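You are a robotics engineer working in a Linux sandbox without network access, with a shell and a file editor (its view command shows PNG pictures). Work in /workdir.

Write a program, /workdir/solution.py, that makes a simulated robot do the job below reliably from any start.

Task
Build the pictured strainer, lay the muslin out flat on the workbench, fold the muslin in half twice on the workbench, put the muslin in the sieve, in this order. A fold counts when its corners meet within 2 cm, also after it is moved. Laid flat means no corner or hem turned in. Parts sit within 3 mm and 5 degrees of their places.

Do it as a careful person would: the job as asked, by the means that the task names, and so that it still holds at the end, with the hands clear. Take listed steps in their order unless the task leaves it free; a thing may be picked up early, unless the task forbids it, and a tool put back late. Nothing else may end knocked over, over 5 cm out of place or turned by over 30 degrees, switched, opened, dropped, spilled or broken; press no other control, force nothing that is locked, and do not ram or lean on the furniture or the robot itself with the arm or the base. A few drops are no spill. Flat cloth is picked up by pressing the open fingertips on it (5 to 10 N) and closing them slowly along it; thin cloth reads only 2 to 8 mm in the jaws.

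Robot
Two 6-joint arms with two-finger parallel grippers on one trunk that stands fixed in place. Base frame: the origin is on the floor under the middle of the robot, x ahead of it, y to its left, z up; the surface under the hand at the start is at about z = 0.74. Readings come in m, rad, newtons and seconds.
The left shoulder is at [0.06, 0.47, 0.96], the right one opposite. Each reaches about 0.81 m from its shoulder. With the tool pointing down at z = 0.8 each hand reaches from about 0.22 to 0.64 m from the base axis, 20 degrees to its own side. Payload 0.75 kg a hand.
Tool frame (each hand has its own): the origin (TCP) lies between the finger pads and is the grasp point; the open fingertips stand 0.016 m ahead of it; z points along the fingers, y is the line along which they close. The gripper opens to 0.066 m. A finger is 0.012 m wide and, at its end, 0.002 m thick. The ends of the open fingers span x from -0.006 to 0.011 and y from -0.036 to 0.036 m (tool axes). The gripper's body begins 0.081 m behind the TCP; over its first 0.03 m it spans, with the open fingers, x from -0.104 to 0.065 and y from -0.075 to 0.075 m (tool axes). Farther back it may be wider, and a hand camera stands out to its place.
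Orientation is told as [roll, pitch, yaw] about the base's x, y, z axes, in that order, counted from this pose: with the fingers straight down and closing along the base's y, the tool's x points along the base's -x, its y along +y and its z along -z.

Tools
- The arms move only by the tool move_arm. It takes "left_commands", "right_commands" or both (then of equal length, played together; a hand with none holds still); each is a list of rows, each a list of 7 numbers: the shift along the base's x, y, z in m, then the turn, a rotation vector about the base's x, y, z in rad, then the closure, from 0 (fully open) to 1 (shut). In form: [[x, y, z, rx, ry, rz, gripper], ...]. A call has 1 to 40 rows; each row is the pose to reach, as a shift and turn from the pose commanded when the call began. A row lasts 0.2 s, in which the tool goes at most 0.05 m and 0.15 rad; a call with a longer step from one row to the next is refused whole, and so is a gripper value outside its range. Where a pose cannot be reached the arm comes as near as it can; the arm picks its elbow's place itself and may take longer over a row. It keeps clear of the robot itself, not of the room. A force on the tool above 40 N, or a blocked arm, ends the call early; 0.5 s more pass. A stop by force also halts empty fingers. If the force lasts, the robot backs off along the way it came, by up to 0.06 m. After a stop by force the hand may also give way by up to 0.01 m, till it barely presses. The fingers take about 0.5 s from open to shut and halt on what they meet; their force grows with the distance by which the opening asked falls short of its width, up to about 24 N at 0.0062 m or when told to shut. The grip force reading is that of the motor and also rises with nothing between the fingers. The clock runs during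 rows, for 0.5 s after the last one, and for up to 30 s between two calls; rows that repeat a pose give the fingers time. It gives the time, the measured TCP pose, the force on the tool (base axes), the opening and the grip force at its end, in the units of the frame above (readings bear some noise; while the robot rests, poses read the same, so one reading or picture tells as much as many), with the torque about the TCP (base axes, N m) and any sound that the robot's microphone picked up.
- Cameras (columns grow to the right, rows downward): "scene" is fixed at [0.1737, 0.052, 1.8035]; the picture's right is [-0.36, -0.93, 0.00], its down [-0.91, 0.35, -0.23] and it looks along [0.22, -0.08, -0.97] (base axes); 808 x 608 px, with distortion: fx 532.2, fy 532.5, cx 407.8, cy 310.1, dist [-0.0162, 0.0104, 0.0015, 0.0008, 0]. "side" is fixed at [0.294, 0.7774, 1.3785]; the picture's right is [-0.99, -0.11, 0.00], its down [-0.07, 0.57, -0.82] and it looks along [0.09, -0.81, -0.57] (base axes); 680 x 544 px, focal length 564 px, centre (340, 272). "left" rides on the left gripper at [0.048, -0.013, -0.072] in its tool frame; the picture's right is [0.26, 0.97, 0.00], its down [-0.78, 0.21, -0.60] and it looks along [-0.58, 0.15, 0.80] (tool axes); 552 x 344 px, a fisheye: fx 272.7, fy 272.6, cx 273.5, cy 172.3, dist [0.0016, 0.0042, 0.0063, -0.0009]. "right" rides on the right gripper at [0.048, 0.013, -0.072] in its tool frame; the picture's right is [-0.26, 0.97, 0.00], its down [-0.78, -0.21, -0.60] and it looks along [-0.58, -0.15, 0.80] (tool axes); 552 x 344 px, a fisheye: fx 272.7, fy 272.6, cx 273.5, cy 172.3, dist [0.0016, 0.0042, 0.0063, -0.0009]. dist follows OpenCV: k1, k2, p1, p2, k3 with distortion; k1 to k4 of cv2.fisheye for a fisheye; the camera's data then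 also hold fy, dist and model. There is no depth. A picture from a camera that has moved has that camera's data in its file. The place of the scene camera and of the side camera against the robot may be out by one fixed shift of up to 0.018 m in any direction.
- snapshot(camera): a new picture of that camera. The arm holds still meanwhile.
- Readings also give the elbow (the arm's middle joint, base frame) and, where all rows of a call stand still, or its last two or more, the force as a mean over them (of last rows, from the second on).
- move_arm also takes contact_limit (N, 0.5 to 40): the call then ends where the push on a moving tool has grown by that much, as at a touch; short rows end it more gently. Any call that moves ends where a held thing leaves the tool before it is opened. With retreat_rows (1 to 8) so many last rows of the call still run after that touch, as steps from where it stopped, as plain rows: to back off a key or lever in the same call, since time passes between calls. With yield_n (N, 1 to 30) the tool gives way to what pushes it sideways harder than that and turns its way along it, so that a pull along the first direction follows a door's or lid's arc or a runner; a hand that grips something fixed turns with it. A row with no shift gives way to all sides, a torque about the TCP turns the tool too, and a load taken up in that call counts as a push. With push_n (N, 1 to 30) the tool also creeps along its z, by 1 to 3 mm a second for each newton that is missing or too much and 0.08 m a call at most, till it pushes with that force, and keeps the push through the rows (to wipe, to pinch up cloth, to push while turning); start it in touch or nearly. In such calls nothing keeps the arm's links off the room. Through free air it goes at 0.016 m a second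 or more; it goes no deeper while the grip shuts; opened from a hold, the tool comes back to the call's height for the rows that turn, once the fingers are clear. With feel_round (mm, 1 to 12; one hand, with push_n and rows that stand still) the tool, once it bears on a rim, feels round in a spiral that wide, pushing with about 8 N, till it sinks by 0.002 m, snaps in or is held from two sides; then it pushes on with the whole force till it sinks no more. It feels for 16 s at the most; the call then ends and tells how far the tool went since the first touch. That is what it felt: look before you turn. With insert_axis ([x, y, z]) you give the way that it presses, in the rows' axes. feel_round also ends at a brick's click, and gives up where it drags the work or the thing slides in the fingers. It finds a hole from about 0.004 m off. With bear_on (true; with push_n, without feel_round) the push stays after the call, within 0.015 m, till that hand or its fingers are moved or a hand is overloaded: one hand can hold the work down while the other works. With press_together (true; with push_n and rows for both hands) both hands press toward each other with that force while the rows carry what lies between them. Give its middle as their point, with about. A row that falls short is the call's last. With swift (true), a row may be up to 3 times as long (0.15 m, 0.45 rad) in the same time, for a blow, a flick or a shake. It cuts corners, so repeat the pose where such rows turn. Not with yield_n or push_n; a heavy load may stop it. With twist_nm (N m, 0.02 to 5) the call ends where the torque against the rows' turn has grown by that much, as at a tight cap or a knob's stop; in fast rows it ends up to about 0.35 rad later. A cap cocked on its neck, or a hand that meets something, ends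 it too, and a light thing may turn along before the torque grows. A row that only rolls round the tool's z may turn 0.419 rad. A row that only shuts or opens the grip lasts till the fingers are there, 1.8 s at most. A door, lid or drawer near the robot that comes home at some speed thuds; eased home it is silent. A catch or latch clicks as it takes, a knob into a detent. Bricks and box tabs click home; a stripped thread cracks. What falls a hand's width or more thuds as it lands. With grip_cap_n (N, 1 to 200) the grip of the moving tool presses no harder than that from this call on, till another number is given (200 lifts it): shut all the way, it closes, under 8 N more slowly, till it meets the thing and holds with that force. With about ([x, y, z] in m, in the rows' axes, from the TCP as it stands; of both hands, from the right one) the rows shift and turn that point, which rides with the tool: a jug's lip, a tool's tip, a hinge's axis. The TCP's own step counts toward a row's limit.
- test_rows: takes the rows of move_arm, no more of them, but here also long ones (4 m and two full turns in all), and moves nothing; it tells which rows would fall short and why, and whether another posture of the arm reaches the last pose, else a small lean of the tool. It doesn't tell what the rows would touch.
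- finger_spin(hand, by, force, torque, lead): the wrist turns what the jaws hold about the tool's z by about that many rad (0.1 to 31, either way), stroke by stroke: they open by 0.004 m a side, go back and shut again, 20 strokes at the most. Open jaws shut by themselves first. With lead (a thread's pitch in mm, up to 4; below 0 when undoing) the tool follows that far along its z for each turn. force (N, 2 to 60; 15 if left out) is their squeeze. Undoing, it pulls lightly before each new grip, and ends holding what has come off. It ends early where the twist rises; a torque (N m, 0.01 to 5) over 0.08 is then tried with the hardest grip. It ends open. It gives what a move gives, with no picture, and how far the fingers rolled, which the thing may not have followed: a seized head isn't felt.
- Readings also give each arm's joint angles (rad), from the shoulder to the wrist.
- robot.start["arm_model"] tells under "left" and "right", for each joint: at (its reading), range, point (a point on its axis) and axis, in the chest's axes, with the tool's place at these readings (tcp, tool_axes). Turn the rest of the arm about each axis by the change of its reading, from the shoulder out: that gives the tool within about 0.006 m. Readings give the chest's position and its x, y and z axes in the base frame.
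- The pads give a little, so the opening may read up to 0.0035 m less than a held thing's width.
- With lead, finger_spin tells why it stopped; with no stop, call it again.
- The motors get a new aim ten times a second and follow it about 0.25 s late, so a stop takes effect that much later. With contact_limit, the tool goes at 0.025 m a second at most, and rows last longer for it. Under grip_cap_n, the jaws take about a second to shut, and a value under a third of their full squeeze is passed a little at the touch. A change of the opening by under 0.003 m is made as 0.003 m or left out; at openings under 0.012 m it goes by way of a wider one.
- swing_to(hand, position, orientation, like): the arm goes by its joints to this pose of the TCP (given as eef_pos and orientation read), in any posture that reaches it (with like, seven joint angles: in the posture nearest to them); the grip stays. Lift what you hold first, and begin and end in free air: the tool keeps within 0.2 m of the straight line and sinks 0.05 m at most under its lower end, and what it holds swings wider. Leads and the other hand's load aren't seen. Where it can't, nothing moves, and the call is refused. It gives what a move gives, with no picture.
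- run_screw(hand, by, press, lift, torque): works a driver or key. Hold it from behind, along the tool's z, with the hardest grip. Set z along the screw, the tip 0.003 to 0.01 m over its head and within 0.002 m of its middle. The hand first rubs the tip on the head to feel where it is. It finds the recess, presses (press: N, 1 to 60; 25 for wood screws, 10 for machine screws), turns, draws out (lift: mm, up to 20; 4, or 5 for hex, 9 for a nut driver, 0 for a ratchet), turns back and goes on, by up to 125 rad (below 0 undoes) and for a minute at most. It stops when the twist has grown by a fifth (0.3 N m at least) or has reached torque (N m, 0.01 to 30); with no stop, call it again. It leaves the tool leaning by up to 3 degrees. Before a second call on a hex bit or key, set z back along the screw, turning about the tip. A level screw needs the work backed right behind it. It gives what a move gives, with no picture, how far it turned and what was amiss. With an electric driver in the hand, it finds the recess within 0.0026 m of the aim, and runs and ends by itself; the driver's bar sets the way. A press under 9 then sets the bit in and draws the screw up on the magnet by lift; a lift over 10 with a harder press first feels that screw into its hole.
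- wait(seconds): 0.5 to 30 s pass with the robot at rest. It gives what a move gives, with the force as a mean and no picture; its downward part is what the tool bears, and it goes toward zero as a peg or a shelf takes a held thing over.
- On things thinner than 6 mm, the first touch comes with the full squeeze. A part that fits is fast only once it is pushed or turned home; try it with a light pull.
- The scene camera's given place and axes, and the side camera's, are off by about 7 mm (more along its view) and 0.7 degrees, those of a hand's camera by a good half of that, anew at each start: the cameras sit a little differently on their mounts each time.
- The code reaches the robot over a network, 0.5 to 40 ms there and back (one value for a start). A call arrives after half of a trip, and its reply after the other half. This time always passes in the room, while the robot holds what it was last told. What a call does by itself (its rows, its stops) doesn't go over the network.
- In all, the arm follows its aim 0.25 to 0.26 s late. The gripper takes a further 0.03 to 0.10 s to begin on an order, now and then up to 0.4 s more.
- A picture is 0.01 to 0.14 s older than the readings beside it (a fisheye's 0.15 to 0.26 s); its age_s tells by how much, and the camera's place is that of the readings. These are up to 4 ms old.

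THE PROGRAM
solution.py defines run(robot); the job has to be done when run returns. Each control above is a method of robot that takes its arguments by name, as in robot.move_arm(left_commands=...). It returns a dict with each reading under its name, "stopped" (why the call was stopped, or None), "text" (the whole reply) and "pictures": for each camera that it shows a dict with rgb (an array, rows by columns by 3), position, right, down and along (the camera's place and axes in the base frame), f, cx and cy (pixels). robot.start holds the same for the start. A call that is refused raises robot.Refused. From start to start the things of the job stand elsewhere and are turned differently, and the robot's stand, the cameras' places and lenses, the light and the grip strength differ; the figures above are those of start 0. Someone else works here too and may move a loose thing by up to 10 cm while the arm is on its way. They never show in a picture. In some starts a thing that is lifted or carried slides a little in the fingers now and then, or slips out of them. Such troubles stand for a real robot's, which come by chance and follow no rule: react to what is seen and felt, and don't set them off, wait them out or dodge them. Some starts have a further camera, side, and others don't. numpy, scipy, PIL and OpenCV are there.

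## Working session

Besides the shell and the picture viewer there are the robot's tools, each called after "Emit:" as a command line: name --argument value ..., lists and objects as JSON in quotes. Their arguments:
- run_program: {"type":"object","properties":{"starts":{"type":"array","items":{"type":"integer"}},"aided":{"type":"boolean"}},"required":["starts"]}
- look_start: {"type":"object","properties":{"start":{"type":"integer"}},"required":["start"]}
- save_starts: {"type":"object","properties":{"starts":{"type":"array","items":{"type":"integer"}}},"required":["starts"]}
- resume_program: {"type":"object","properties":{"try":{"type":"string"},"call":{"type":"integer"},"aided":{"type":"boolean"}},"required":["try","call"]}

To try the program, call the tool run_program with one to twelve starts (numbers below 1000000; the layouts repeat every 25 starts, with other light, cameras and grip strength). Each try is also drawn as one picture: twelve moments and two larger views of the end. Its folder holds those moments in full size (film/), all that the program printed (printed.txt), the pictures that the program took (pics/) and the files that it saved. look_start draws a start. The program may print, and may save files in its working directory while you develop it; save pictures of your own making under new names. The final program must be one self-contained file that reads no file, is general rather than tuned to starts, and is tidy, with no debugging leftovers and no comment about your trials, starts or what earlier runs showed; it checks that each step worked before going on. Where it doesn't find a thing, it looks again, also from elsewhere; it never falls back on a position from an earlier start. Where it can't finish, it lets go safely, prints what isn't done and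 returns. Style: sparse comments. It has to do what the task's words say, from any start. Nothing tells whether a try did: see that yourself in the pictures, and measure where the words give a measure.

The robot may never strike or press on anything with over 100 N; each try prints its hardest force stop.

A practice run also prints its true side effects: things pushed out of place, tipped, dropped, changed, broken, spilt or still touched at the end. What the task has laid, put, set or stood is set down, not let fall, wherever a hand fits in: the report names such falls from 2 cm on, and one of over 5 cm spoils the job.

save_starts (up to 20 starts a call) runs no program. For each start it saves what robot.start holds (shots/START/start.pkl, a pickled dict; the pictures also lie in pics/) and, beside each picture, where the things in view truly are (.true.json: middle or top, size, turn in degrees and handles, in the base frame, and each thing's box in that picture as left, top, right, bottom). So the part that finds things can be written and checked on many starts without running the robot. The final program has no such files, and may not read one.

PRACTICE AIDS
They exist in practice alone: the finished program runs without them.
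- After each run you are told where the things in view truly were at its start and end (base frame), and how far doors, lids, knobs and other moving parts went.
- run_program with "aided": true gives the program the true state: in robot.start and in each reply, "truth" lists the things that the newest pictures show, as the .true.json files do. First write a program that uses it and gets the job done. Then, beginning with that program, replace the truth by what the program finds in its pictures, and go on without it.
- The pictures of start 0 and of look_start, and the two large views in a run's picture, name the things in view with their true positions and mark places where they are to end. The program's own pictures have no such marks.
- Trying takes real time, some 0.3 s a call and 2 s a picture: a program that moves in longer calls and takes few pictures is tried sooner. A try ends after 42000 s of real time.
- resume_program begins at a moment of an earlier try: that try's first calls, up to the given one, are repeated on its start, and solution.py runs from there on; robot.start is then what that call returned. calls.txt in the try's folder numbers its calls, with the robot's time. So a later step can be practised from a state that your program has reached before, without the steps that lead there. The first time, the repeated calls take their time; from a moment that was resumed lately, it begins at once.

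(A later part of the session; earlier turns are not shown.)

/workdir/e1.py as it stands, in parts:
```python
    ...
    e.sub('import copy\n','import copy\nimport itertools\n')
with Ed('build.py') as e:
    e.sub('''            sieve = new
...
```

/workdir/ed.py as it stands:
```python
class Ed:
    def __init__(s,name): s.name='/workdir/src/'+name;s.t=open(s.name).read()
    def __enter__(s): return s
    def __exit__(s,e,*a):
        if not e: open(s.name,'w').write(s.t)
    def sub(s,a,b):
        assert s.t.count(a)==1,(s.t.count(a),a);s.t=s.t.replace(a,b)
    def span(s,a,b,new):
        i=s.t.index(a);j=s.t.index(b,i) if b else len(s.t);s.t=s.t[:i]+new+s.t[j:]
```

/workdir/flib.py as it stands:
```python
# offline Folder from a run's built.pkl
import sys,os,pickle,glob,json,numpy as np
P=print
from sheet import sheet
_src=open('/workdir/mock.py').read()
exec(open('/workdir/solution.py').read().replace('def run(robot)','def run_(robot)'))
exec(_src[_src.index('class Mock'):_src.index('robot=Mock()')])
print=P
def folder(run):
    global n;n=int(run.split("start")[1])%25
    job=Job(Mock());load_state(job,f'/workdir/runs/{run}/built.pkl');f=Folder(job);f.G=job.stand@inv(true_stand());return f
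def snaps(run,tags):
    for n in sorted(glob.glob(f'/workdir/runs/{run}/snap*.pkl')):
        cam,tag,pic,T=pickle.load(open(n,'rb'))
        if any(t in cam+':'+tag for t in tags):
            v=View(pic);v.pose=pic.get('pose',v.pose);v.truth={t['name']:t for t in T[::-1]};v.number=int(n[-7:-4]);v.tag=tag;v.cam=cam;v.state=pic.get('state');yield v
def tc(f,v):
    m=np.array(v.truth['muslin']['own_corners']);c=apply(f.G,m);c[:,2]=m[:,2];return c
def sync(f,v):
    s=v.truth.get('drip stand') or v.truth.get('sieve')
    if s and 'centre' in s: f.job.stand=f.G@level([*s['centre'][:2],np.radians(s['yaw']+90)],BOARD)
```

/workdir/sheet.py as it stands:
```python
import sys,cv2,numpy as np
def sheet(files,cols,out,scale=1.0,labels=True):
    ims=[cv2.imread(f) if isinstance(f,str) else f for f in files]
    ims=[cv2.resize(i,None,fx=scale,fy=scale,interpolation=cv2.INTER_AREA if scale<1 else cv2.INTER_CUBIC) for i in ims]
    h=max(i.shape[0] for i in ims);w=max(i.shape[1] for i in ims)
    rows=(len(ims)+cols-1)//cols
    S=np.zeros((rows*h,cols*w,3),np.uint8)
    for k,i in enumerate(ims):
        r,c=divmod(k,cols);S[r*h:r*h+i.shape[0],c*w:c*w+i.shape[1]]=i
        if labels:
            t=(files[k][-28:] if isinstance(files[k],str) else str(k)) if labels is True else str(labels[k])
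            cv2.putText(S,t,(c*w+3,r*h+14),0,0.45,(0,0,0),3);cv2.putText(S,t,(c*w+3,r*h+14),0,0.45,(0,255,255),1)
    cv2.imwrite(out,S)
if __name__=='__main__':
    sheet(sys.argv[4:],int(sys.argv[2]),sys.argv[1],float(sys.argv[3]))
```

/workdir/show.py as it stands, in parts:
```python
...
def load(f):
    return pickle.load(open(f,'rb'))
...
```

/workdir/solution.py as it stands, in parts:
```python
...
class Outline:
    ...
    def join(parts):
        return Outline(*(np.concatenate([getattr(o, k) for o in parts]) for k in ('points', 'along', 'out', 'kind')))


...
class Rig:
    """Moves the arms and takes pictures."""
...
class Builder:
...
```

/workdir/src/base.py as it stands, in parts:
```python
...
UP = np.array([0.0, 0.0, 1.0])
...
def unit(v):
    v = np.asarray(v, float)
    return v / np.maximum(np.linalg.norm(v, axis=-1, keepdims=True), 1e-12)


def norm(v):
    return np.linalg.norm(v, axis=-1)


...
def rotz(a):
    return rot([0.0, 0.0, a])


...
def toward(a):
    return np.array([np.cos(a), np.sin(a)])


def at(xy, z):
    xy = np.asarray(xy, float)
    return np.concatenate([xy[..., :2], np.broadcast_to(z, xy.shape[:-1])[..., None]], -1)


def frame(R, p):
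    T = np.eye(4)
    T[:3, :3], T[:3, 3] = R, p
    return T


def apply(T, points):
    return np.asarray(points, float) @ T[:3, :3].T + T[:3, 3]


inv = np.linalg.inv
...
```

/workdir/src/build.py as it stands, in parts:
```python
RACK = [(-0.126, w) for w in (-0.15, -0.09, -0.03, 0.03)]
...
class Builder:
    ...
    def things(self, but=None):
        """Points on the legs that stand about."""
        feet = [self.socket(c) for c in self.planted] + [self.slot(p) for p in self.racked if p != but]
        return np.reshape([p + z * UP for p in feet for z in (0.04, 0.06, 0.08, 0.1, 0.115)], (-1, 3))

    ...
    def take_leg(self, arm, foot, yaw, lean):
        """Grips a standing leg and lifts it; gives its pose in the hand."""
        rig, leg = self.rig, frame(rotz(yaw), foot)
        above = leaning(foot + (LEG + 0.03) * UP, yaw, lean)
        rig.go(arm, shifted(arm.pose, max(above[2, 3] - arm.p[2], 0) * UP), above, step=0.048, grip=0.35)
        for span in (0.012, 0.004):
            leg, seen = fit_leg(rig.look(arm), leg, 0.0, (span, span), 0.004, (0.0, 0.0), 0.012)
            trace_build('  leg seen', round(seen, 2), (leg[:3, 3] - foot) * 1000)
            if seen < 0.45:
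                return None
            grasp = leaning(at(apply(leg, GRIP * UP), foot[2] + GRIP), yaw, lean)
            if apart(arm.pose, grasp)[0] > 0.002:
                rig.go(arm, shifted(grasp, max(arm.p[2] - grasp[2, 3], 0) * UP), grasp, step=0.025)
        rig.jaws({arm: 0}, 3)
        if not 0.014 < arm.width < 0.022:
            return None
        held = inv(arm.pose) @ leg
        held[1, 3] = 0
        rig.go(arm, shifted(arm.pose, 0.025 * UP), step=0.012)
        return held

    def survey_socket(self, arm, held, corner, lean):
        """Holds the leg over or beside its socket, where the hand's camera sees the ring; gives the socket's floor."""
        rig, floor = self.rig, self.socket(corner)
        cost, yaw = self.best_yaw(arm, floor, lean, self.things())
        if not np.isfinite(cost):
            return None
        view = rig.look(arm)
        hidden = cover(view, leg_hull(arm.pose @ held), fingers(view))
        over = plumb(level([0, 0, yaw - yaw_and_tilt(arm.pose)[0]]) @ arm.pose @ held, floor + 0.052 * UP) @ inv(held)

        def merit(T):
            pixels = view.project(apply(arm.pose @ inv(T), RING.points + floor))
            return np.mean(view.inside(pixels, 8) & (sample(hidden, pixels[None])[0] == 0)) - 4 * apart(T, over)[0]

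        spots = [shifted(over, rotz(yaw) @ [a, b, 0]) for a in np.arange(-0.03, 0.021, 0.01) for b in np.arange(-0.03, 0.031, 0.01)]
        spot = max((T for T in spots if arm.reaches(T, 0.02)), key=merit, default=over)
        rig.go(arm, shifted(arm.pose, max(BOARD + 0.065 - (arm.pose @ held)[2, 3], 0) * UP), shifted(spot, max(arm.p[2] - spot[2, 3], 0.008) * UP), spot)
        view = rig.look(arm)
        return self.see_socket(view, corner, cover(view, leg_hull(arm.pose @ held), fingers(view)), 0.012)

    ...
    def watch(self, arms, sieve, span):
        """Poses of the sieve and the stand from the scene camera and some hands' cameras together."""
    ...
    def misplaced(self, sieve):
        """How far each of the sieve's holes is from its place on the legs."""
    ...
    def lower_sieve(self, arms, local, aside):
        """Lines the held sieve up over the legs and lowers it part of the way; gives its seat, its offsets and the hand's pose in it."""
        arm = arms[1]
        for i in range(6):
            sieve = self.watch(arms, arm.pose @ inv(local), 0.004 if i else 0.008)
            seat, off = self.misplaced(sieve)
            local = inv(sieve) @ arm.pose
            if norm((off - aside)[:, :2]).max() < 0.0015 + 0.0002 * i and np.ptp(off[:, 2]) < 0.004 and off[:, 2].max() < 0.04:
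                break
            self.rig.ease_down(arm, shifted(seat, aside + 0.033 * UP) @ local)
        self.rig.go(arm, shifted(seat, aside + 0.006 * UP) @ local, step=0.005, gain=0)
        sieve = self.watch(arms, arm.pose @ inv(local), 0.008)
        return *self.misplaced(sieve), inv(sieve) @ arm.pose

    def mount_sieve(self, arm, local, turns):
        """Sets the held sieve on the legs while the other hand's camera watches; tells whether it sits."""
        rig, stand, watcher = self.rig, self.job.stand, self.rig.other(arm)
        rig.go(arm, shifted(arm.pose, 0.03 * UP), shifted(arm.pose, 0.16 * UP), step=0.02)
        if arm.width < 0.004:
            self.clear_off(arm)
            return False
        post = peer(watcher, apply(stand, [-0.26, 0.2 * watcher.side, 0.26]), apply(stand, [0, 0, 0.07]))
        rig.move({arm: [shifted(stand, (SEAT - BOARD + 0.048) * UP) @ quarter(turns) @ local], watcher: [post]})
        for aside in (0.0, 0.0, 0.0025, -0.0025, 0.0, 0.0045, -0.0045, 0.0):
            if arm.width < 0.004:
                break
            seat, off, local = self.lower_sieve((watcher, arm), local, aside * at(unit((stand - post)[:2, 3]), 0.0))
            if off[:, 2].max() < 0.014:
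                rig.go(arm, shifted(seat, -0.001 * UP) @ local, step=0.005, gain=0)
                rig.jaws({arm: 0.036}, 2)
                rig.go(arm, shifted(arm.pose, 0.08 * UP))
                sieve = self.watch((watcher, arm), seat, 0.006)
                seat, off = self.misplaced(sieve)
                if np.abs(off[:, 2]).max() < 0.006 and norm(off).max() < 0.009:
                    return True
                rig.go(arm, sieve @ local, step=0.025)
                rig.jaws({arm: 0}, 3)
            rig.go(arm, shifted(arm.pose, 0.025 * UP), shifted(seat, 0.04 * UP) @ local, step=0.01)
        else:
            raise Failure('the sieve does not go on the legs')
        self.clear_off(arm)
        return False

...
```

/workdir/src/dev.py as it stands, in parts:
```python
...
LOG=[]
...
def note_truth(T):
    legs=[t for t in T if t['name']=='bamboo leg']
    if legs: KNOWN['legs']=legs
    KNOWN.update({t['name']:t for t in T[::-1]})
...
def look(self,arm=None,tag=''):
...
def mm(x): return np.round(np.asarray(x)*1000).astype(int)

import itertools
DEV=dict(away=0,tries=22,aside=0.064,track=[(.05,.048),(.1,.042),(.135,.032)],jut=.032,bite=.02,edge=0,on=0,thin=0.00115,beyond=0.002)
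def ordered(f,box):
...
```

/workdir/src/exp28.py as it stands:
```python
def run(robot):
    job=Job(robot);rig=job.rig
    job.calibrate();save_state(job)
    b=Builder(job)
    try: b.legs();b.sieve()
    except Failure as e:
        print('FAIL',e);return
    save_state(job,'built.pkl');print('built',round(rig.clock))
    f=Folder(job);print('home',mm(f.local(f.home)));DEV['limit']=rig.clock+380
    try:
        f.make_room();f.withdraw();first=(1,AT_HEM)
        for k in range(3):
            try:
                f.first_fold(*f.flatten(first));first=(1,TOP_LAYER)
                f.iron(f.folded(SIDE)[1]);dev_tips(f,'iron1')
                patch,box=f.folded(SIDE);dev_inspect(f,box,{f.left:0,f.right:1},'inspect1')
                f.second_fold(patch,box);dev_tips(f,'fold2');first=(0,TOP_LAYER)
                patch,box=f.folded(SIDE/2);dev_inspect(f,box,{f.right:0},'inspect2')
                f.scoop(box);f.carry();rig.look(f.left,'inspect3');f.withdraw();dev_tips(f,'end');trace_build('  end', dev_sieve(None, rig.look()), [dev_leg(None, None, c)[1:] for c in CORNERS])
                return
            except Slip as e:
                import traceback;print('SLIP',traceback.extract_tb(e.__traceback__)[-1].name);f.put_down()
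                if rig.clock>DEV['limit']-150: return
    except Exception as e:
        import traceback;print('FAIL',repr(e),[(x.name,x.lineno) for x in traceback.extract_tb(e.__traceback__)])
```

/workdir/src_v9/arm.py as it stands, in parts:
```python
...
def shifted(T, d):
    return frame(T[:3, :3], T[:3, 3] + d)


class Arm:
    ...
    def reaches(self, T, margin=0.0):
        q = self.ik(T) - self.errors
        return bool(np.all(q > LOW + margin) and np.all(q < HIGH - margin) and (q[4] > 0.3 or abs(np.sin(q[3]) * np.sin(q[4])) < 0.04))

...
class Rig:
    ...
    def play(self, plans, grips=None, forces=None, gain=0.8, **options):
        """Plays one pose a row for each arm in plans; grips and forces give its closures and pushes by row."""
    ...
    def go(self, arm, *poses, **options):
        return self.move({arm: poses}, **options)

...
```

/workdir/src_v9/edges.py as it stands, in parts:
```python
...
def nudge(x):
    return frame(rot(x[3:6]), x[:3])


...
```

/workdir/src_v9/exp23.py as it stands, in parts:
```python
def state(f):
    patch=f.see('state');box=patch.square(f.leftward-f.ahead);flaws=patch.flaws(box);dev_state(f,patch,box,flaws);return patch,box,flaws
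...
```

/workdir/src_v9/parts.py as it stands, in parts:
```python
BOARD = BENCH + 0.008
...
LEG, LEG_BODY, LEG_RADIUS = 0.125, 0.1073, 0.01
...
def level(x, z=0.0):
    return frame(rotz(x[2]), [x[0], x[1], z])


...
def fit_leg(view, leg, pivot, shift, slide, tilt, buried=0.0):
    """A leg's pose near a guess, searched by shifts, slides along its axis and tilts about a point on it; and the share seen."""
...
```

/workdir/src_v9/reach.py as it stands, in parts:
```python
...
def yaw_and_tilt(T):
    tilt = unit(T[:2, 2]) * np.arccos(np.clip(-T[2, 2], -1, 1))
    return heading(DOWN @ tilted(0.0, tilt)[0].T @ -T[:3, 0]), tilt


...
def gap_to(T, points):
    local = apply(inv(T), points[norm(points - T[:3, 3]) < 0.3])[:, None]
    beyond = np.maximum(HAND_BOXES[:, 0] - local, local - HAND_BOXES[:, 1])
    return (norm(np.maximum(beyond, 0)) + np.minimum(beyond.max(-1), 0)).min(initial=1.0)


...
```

View /workdir/v/a.png

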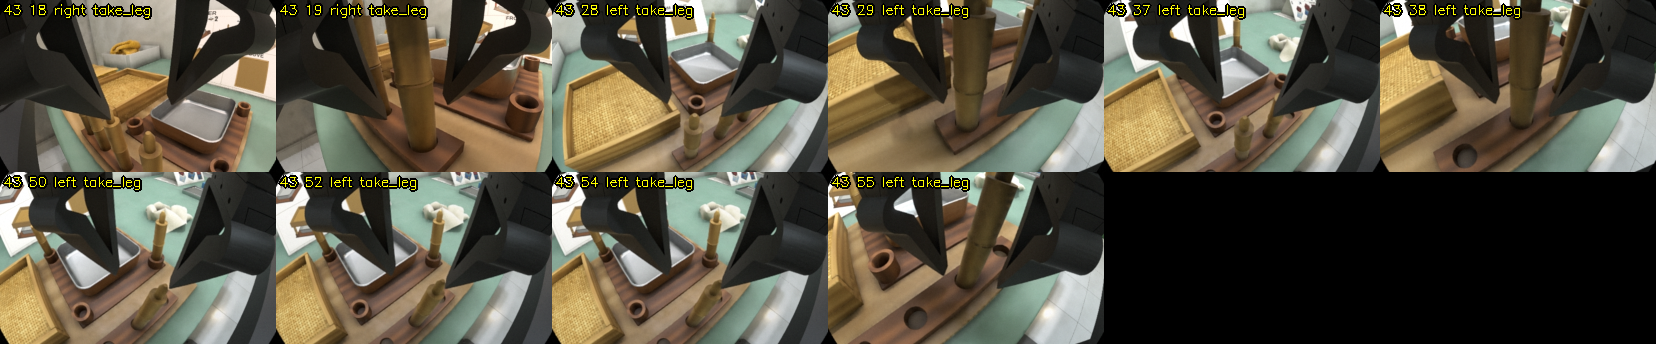

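```bash
cd /workdir; sed -n '/^def fit_leg/,/^def [a-z]/p' src/parts.py; sed -n '/^def settle_on/,/^def [a-z]/p' src/edges.py src/parts.py; sed -n '/^def sweep/,/^def [a-z]/p' src/edges.py; grep -h "leg seen" runs/057*/build.txt | awk '{printf "%s ",$3}'
```

```text
def fit_leg(view, leg, pivot, shift, slide, tilt, buried=0.0):
    """A leg's pose near a guess, searched by shifts, slides along its axis and tilts about a point on it; and the share seen."""
    hidden, mid, top = fingers(view), frame(np.eye(3), pivot * UP), frame(np.eye(3), LEG_BODY * UP)

    def edges():
        return leg_outline(apply(inv(leg), view.eye), buried)

    def scan(outline, moves):
        score = sweep(view, inv(view.pose) @ leg @ np.array(moves), outline, hidden)
        return leg @ moves[np.argmax(score - 0.015 * np.abs(np.linspace(-1, 1, len(moves))))]

    grid = [(shift[0], 0.001), (shift[1], 0.001), FIXED, (tilt[0], 0.02), (tilt[1], 0.02), FIXED]
    sigma = [0.005, 0.005, 1e-4, tilt[0] + 0.01, tilt[1] + 0.01, 1e-4]
    leg = settle_on(view, edges()[0].moved(inv(mid)), leg @ mid, sigma, grid, hidden, (5, 3, 2))[0] @ inv(mid)
    if apply(inv(leg), view.eye)[2] > LEG + 0.04:
        leg = scan(edges()[1], [frame(np.eye(3), d * UP) for d in np.arange(-slide, slide, 0.0003)])
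    else:
        leg = leg @ frame(np.eye(3), node_shift(view, leg, slide) * UP)
    if not buried:
        axis = unit(np.cross(UP, apply(inv(leg), view.eye)))
        leg = scan(edges()[2], [top @ nudge([0, 0, 0, *(a * axis)]) @ inv(top) for a in np.arange(-0.07, 0.07, 0.002)])
    T, seen = settle_on(view, Outline.join(edges()).moved(inv(mid)), leg @ mid, [0.002] * 3 + [0.02, 0.02, 1e-4], [FIXED] * 6, hidden, (3, 2))
    return T @ inv(mid), seen


def cover(view, points, mask=None):
def settle_on(view, outline, T, sigma, grid, hidden=None, reaches=(4, 3, 2)):
    """Pose of an outline near T, and the share of its edges in view that agree. The search starts from a grid of nudges."""
    axes = [np.arange(-span, span + 1e-9, step) for span, step in grid]
    x = np.stack(np.meshgrid(*axes), -1).reshape(-1, 6)
    poses = np.tile(np.eye(4), (len(x), 1, 1))
    poses[:, :3, :3], poses[:, :3, 3] = rot(x[:, 3:]), x[:, :3]
    base = inv(view.pose) @ T
    best = x[np.argmax(sweep(view, base @ poses, outline[::2], hidden))]
    x, _, found = refine([(view, outline, hidden, lambda x: base @ nudge(x))], best, sigma, reaches)
    px, _, visible = trace(view, base @ nudge(x), outline)
    if hidden is not None:
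        visible &= sample(hidden, px[None])[0] == 0
    return T @ nudge(x), len(found[0][0]) / max(visible.sum(), 0.25 * len(outline))


STAND_EDGES, BOARD_EDGES = stand_outline(), board_outline()


def tints(view):
def sweep(view, poses, outline, hidden=None):
    """Edge scores of an outline for many poses in the camera."""
    if not hasattr(view, 'slopes'):
        soft = cv2.GaussianBlur(shade(view), (0, 0), 1.3)
        grey = soft[..., :2].mean(-1)
        blue = soft[..., 1:].mean(-1)
        ridge = cv2.GaussianBlur(np.maximum(blue - cv2.GaussianBlur(blue, (0, 0), 2.5), 0), (0, 0), 0.8)
        layers = (grey, soft[..., 0] - soft[..., 1], soft[..., 2] - soft[..., 1])
        view.slopes = np.dstack([cv2.Sobel(c, -1, *d) / 4 for c in layers for d in ((1, 0), (0, 1))] + [ridge])
    slopes = view.slopes if hidden is None else view.slopes * (hidden == 0)[..., None]
    slopes = [np.ascontiguousarray(slopes[..., :4]), np.ascontiguousarray(slopes[..., 4:])]
    scores = []
    for k in range(0, len(poses), 500):
        T = np.asarray(poses[k:k + 500])
        turn = T[:, :3, :3].transpose(0, 2, 1)
        q = outline.points @ turn + T[:, None, :3, 3]
        px = view.lens(q)
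        n = unit(view.lens(q + 1e-3 * outline.along @ turn) - px)[..., ::-1] * [1, -1]
        n *= np.sign(np.sum((view.lens(q + 1e-3 * outline.out @ turn) - px) * n, -1))[..., None]
        s = np.dstack([sample(layer, px, cv2.BORDER_CONSTANT) for layer in slopes])
        sx, sy, nx, ny = s[..., 0:6:2], s[..., 1:6:2], n[..., :1], n[..., 1:]
        across, lengthwise = sx * nx + sy * ny, np.abs(sx * ny - sy * nx)
        r = np.where(outline.kind == RISE, across[..., 0] - 0.5 * lengthwise[..., 0], norm(across) - norm(lengthwise))
        r = np.where(outline.kind == RIDGE, 1.5 * s[..., 6], r)
        scores.append(np.clip(r, -0.03, 0.12).mean(1))
    return np.concatenate(scores)


def fingers(view):
0.76 0.74 0.95 0.89 0.93 0.92 0.79 0.84 0.9 0.92 0.91 0.91 0.93 0.9 0.88 0.98 0.85 0.86 0.94 0.72 0.92 0.57 0.83 0.7 0.89 0.83 0.48 0.39 0.92 0.98 0.89 0.75 0.69 0.95 0.92 0.89 0.98 0.75 0.91 0.92 0.75 0.9 0.81 0.9 0.95 0.88 0.94 0.87 0.86 0.91 0.71 0.88 0.66 0.92 0.9 0.73 0.85 0.69 0.95 0.9 0.89 0.92 0.95 0.94 0.76 0.97 0.89 0.97 0.92 0.9 0.92 0.84 0.82 0.94 0.97 0.99 0.91 0.89 0.9 0.81 0.4 0.42 0.52 0.41 0.93 0.84 0.9 0.86 0.9 0.92 0.93 0.91 0.91 0.81 0.97 0.88 0.93 0.87 0.91 0.95 
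```

```bash
cd /workdir; cat > t50.py <<'E'
from flib import *
import time
for run in ('057_start43','057_start31'):
    st=pickle.load(open(f'runs/{run}/state.pkl','rb'))
    for v in snaps(run,['take_leg']):
        p=v.state[v.cam]['pose'];foot=min((apply(st['board'],[*r,0]) for r in RACK),key=lambda q:norm((q-p[:3,3])[:2]));leg=frame(rotz(yaw_and_tilt(p)[0]),foot)
        t=time.time();a,s=fit_leg(v,leg,0.0,(.012,.012),.004,(0,0),.012);t1=time.time()
        b,s2=fit_leg(v,leg,0.006,(.002,.002),.004,(.24,.24),.012)
        print(v.number,round(s,2),mm(a[:3,3]-foot),round(s2,2),mm(b[:3,3]-foot),np.degrees(b[:2,2]).round(),round(t1-t,1),round(time.time()-t1,1))
E
python3 t50.py
```

```text
18 0.97 [ 4  2 -3] 0.97 [ 5  4 -2] [-1. -1.] 0.1 0.2
19 0.99 [ 2 -2  0] 0.99 [ 2 -2  0] [0. 0.] 0.0 0.2
28 0.93 [ 2 -2 -3] 0.91 [ 2 -2 -3] [ 0. -0.] 0.0 0.2
29 0.89 [ 2 -1  0] 0.88 [ 1 -1  0] [ 1. -0.] 0.0 0.2
37 0.9 [-1 -1 -2] 0.87 [-2  0 -3] [ 1. -0.] 0.0 0.2
38 0.84 [ 3 -2  0] 0.82 [ 3 -2  0] [ 1. -0.] 0.0 0.2
50 0.39 [  0 -18   0] 0.63 [1 4 0] [-7.  2.] 0.0 0.2
52 0.43 [-8 -8  0] 0.63 [3 0 0] [-7.  2.] 0.0 0.2
54 0.54 [-12   8  -1] 0.63 [3 0 0] [-7.  1.] 0.0 0.2
55 0.45 [10  2  4] 0.81 [2 0 2] [ -4. -11.] 0.0 0.2
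36 0.88 [ 2  3 -1] 0.89 [ 2  3 -1] [-0. -1.] 0.0 0.2
37 0.85 [ 1  0 -2] 0.88 [ 1  0 -2] [1. 1.] 0.0 0.2
47 0.48 [  5 -18  -1] 0.46 [0 0 0] [  4. -12.] 0.0 0.2
48 0.83 [2 4 3] 0.83 [2 4 3] [ 0. -1.] 0.0 0.2
50 0.92 [ 2  0 -2] 0.96 [ 2 -2 -1] [-0.  2.] 0.0 0.2
51 0.99 [1 2 2] 0.99 [1 2 2] [-0.  1.] 0.0 0.2
60 0.88 [ 2  3 -3] 0.84 [ 0  0 -4] [2. 1.] 0.0 0.2
61 0.81 [ 1  0 -1] 0.81 [ 1  0 -1] [ 0. -0.] 0.0 0.2
69 0.69 [ 2  0 -2] 0.74 [-1  1 -1] [ 2. -0.] 0.1 0.2
70 0.95 [0 3 3] 0.94 [0 3 3] [0. 1.] 0.0 0.2
```

```bash
cd /workdir; cat > e3.py <<'E'
from ed import *
with Ed('build.py') as e:
    e.sub('''            leg, seen = fit_leg(rig.look(arm), leg, 0.0, (span, span), 0.004, (0.0, 0.0), 0.012)
''','''            view = rig.look(arm)
            leg, seen = fit_leg(view, leg, 0.0, (span, span), 0.004, (0.0, 0.0), 0.012)
            if seen < 0.6:
                askew = fit_leg(view, frame(rotz(yaw), foot), 0.006, (0.004, 0.004), 0.004, (0.24, 0.24), 0.012)
                leg, seen = askew if askew[1] > seen + 0.08 else (leg, seen)
''')
    e.sub('''        held[1, 3] = 0
''','''        held = nudge([0, 0, 0, np.arctan(held[1, 2] / held[2, 2]), 0, 0]) @ held
        held[1, 3] = 0
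''')
    e.sub('''        spot = max((T for T in spots if arm.reaches(T, 0.02)), key=merit, default=over)
        rig.go(arm, shifted(arm.pose, max(BOARD + 0.065 - (arm.pose @ held)[2, 3], 0) * UP), shifted(spot, max(arm.p[2] - spot[2, 3], 0.008) * UP), spot)
''','''        spot = max((T for T in spots if arm.reaches(T, 0.02) and gap_to(T, self.things()) > 0.014), key=merit, default=over)
        path = np.linspace((arm.pose @ held)[:3, 3], (spot @ held)[:3, 3], 30)
        crowded = norm((path[:, None] - self.things())[..., :2]).min(initial=1.0) < 0.045
        lifted = shifted(arm.pose, max(BOARD + (LEG + 0.025 if crowded else 0.065) - path[0, 2], 0) * UP)
        rig.go(arm, lifted, shifted(spot, ((lifted - spot)[2, 3] if crowded else 0.008) * UP), spot)
''')
    e.sub('''        self.rig.go(arm, shifted(seat, aside + 0.006 * UP) @ local, step=0.005, gain=0)
        sieve = self.watch(arms, arm.pose @ inv(local), 0.008)
        return *self.misplaced(sieve), inv(sieve) @ arm.pose
''','''        goal = shifted(seat, aside + 0.005 * UP)
        self.rig.go(arm, goal @ local, step=0.005, gain=0)
        for radius in (0.0035, 0.006, 0.0):
            sieve = self.watch(arms, arm.pose @ inv(local), 0.008)
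            seat, off = self.misplaced(sieve)
            if off[:, 2].max() < 0.013 or not radius:
                return seat, off, inv(sieve) @ arm.pose
            circling = [level(radius * min(k / 4, 1, 5 - k / 4) * np.r_[toward(0.9 * k), 4 * np.sin(0.55 * k)]) for k in range(1, 21)]
            self.rig.play({arm: [goal @ T @ local for T in circling]}, gain=0)
''')
    e.sub('''        """Lines the held sieve up over the legs and lowers it part of the way; gives''','''        """Lines the held sieve up over the legs and works it down part of the way; gives''')
    e.sub('''        for aside in (0.0, 0.0, 0.0025, -0.0025, 0.0, 0.0045, -0.0045, 0.0):
''','''        for k in range(9):
''')
    e.sub('''aside * at(unit((stand - post)[:2, 3]), 0.0))
            if off[:, 2].max() < 0.014:''','''0.003 * (k > 0) * at(toward(1.4 + 2.4 * k), 0.0) + DEV['sieve'])
            if off[:, 2].max() < 0.013:''')
    e.sub('''np.abs(off[:, 2]).max() < 0.006 and norm(off).max() < 0.009''','''np.abs(off[:, 2]).max() < 0.009 and norm(off[:, :2]).max() < 0.008''')
with Ed('dev.py') as e:
    e.sub("DEV=dict(away=0,","DEV=dict(away=0,sieve=0,")
E
python3 e3.py; sed -n '/^def nudge/,/^def [a-z]/p' src/*.py | head -4
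cat > t51.py <<'E'
import re,glob,numpy as np
for p in sorted(glob.glob('runs/057*/build.txt')+glob.glob('runs/048*/build.txt')):
    R=[]
    for l in open(p):
        if 'watch' in l and 'TRUE' in l:
            a=re.findall(r'\[([^\]]*)\]',l);m=np.array(a[1].split(),float);t=np.array(a[3].split(','),float)-[0,0,135]
            if 25<t[2]<42: R.append(t-m)
    if R: print(p[5:16],np.median(R,0).round(1),end='; ')
E
python3 t51.py
```

```text
def nudge(x):
    return frame(rot(x[3:6]), x[:3])


048_start0/ [ 1.2  1.2 -4.3]; 048_start1/ [ 1.8  0.3 -1.8]; 048_start10 [ 0.6  1.3 -1.7]; 048_start3/ [-1.1  0.7 -1.7]; 048_start4/ [ 0.6 -0.8 -1.3]; 048_start7/ [-1.  -0.5 -2.8]; 048_start9/ [ 0.1  1.1 -2.2]; 057_start25 [-0.2  0.1 -2.7]; 057_start26 [ 1.9  1.2 -2.9]; 057_start27 [ 1.7  0.3 -3.6]; 057_start31 [ 1.9  0.3 -1.8]; 057_start34 [ 0.7  1.4 -2.8]; 057_start37 [ 0.5  0.4 -3.3]; 057_start40 [ 2.6  1.7 -4.1]; 057_start41 [ 1.5  1.2 -2.2]; 057_start42 [ 0.  -0.1 -2.1]; 057_start45 [-0.8 -1.3 -1.4]; 057_start47 [-0.7 -0.4 -1.5]; 
```

```bash
cd /workdir; sed -n '/^class Mock/,/^robot=Mock/p' mock.py | cut -c1-240; cat > smoke.py <<'E'
# runs the cloth pipeline on recorded pictures (by tag) with mock kinematics, to catch exceptions
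from flib import *
import random,traceback,collections
os.makedirs('/tmp/mock_start0',exist_ok=True);os.chdir('/tmp/mock_start0')
run=sys.argv[1];f=folder(run);pool=collections.defaultdict(list)
for r in sys.argv[1:]:
    for v in snaps(r,[':']): pool[v.cam,v.tag].append(v);pool[v.cam,None].append(v)
alias={'folded':'strip'};cnt=collections.Counter()
def look(self,arm=None,tag=''):
    cam=arm.name if arm else 'scene';tag=tag or sys._getframe(1).f_code.co_name;fr=sys._getframe(2)
    if tag=='folded' and not pool[cam,tag]: tag='strip' if fr.f_locals['width']>.2 else 'packet'
    L=pool[cam,tag] or pool[cam,None];v=L[cnt[cam,tag]%len(L)];cnt[cam,tag]+=1;LOG.append(1)
    if isinstance(v.truth,dict): v.truth=list(v.truth.values())
    note_truth(v.truth);return v
Rig.look=look;side=lambda *a:0;f.rig.allows=lambda *a:True
OUT=[];print=lambda *a:OUT.append(' '.join(map(str,a)))
Job_=Job;job=f.job;job.calibrate=job.park;Job=lambda r:job;Builder.legs=Builder.sieve=lambda s:None
run_(job.rig.robot)
P(' '.join(o.split()[0] if not o.startswith(('FAIL','SLIP')) else '\n'+o[:300]+'\n' for o in OUT))
E
./mk.sh src/dev.py src/exp28.py; sed -i 's/rig.clock+380/rig.clock+1e9/' solution.py; time python3 smoke.py 048_start3 056_start3; python3 smoke.py 048_start9 | tail -8 | cut -c1-700
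```

```text
class Mock:
    class Refused(Exception): pass
    def __init__(s):
        s.start=pickle.load(open(f'/workdir/shots/{n%25}/start.pkl','rb'));s.r={k:v for k,v in s.start.items() if k!='pictures'};s.arms={a:Arm(a,s.start) for a in('left','right')};s.T={a:x.told for a,x in s.arms.items()};s.k=0;s.r['clock']=
    def put(s,a,T,g=None):
        s.T[a]=T;A=s.arms[a];q=A.ik(shifted(T,T[:3,:3]@PAD),A.q);q=q-A.sag(q)-A.bias;A.q=q;M=A.fk(q);M=shifted(M,-M[:3,:3]@PAD)
        s.r[a+'_eef_pos']=M[:3,3];s.r[a+'_orientation']=Rotation.from_matrix(M[:3,:3]@DOWN).as_euler('xyz');s.r[a+'_joint angles']=np.insert(q*[-A.side,1,1,-A.side,1,-A.side],2,0)
        if g is not None: s.r[a+'_width']=max((1-g)*GAPE,.0017)
    def move_arm(s,**k):
        for a in s.arms:
            rows=k.get(a+'_commands')
            if rows:
                R=np.array(rows);assert len(R)<=40 and norm(np.diff(np.vstack([np.zeros(3),R[:,:3]]),axis=0)).max()<(.1501 if k.get('swift') else .0501) and R[:,6].max()<=1 and R[:,6].min()>=0
                s.put(a,frame(rot(R[-1,3:6])@s.T[a][:3,:3],s.T[a][:3,3]+R[-1,:3]),R[-1,6]);m=len(R)
        s.r['clock']+=.2*m+.5;return dict(s.r,stopped=None,text='')
    def swing_to(s,hand,position,orientation,like):
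        s.put(hand,frame(Rotation.from_euler('xyz',orientation).as_matrix()@DOWN,position));return dict(s.r,stopped=None,text='')
    def wait(s,seconds): return dict(s.r,stopped=None,text='')
    def snapshot(s,camera):
        if camera=='side': raise s.Refused()
        if camera!='scene': return dict(pictures={camera:s.start['pictures'][camera]})
        x=snaps[min(s.k,len(snaps)-1)];s.k+=1
        return dict(pictures={camera:x[2]},truth=x[3])
robot=Mock();job=Job(robot);load_state(job,f'/workdir/states/{n}.pkl');job.park()
built 40
home [-216 -142]
strainer 0.49 [44 48] 1
state 57 0.22 # 19
  spread 1
  slide 2 [-31 105] 0 miss [1 1]
  pinch H0 l1.7 t22 s-5 r1.7 t7 s5 # 25
  stretch [0, 0, 0, 0, 0, 0, 0] 343
  hang [236 223] f 0 1
state 96 0.69 91/121z5 83/62z1 4/8z1 44/42z9 at [-35   7] # 27
  spread -1
  slide 2 [-45  89] 0 miss [0 1]
  pinch T0 l1.7 t30 s79 r1.7 t17 s-5 # 33
  stretch [0, 0, 0, 0, 0, 0] 341
  hang [236 256] f 0 1
state 140 0.71 78/98z4 84/76z1 4/8z1 21/21z11 at [24  7] # 35
  spread -1
  slide 2 [-31 105] 0 miss [0 1]
  pinch T0 l1.7 t24 s108 r1.7 t162 s-5 # 41
  stretch [0, 0, 0, 0, 0, 0, 0] 344
  hang [411 438] f 0 1
state 186 0.69 82/96z4 91/82z1 5/6z1 15/14z11 at [36  2] # 43
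  spread 0
  pinch T0 r1.7 t256 s6 # 46
state 210 0.97 12/10z0 2/7z11 3/4z1 11/23z1 at [-25   2] # 47
  slide 2 [33 -2] 0 miss [1 0]
state 220 0.96 4/6z1 3/4z1 3/6z1 11/23z1 at [-1 12] # 48
  relay B
  pinch H0 l1.7 t44 s108 r1.7 t228 s-5 # 52
  stretch [0, 0, 0, 0, 0, 0] 342
  hang [382 472] f 0 1
state 251 0.96 5/7z1 2/4z1 5/5z1 9/22z1 at [ 0 13] # 54
  pinch H0 l1.7 t62 s7 r1.7 t48 s5 # 58
  half [ 6 13] seen [   7   15  -12 -255] off [ 24 -14   1   1] # 59
  land [-1  0] [3 2]
  land [0 2] [3 1]
  land [-2  5] [1 0]
  held l  r 
RAW1 273 L [-2  0] R [3 4] z [12 15  3  1] # 68
  folded [0 3 5 1] [0 0 0 0] [10  6  3  2]
  slide 4 [ 14 -19] 0 miss [1 0]
IRON1 289 L [-3 -2] R [4 3] z [11 13  2  1] # 70
  folded [-8  3  9  4] [0 0 0 7] [9 3 4 2]
  pinch B0 r1.7 t52 s0 # 75
  hang [362 116] f 0 1
  stub [-8  0]
  land [ 0 -9]
  land [ 0 -9]
  land [ 0 -9]
  land [0 0]
HELD2 312 [15  4] [-3 -1] [ 12 -61] [  0 -51] z [ 9 10 34 32] gap 62 67 # 82
FOLD2 316 [  9 -54] [-2 -3] [-13  88] [-21  74] z [1 2 4 3] gap 92 92 # 84
  folded [34 22 37 -9] [ 0  0 11  0] [ 2  2  8 -1]
SLIP folded
state 317 0.22 # 86
  spread 0
  pinch T0 r1.7 t128 s6 # 89
state 341 0.69 91/121z5 83/62z1 4/8z1 44/42z9 at [-35   7] # 90
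  spread -1
  slide 2 [-31 105] 0 miss [0 1]
  pinch T0 l1.7 t34 s108 r1.7 t125 s-5 # 96
  stretch [0, 0, 0, 0, 0, 0, 0] 344
  hang [237 224] f 0 1
state 387 0.71 78/98z4 84/76z1 4/8z1 21/21z11 at [24  7] # 98
  spread -1
  slide 2 [-45  89] 0 miss [0 1]
  pinch T0 l1.7 t27 s79 r1.7 t34 s-5 # 104
  stretch [0, 0, 0, 0, 0, 0] 341
  hang [235 256] f 0 1
state 431 0.69 82/96z4 91/82z1 5/6z1 15/14z11 at [36  2] # 106
  spread 0
  pinch T0 r1.7 t193 s0 # 109
state 452 0.97 12/10z0 2/7z11 3/4z1 11/23z1 at [-25   2] # 110
  slide 2 [33 -2] 0 miss [1 0]
state 461 0.96 4/6z1 3/4z1 3/6z1 11/23z1 at [-1 12] # 111
  relay B
  pinch H0 l1.7 t43 s108 r1.7 t228 s-5 # 115
  stretch [0, 0, 0, 0, 0, 0] 342
  hang [412 439] f 0 1
state 493 0.96 5/7z1 2/4z1 5/5z1 9/22z1 at [ 0 13] # 117
  pinch H0 l1.7 t63 s7 r1.7 t48 s5 # 121
  half [ 5 65] seen [   4   -5    1 -276] off [ 11  -4  12 265] # 122
  half [ 6 13] seen [   7   15  -12 -255] off [ 24 -14   1   1] # 123
  land [0 0] [0 0]
  land [0 0] [0 0]
  land [-2  3] [3 2]
  held l  r 
RAW1 521 L [-2  0] R [3 4] z [12 15  3  1] # 132
  folded [-8  2  9  4] [0 0 0 7] [9 3 4 2]
  slide 4 [6 6] 0 miss [1 0]
IRON1 538 L [-3 -2] R [4 3] z [11 13  2  1] # 134
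  folded [0 3 5 1] [0 0 0 0] [10  6  3  2]
  pinch B0 r1.7 t56 s0 # 139
  hang [403  67] f 0 1
  stub [-1  0]
  land [0 0]
  land [0 0]
  land [0 0]
  land [0 0]
HELD2 560 [15  4] [-3 -1] [ 12 -61] [  0 -51] z [ 9 10 34 32] gap 62 67 # 146
FOLD2 565 [15  4] [-2  0] [2 2] [ -4 -13] z [10 11 17  9] gap 16 18 # 148
  folded [5 8 3 1] [0 0 0 0] [8 3 4 3]
FAIL AttributeError("'Mock' object has no attribute 'test_rows'") [('run_', 2458), ('scoop', 2262), ('plan_scoop', 2211), ('allows', 578)]

  land [0 0]
  land [0 0]
  land [0 0]
HELD2 1097 [ 106 -288] [-99  87] [  5 160] [ 71 117] z [0 3 1 5] gap 172 172 # 266
FOLD2 1101 [ 27 -10] [-17  11] [-4 -1] [-14   9] z [11  4 24 18] gap 21 27 # 268
  folded [21 96  2 97] [20  0 75 76] [  4   4   5 310]
SLIP folded

real	0m35.535s
user	0m35.217s
sys	0m1.670s
```

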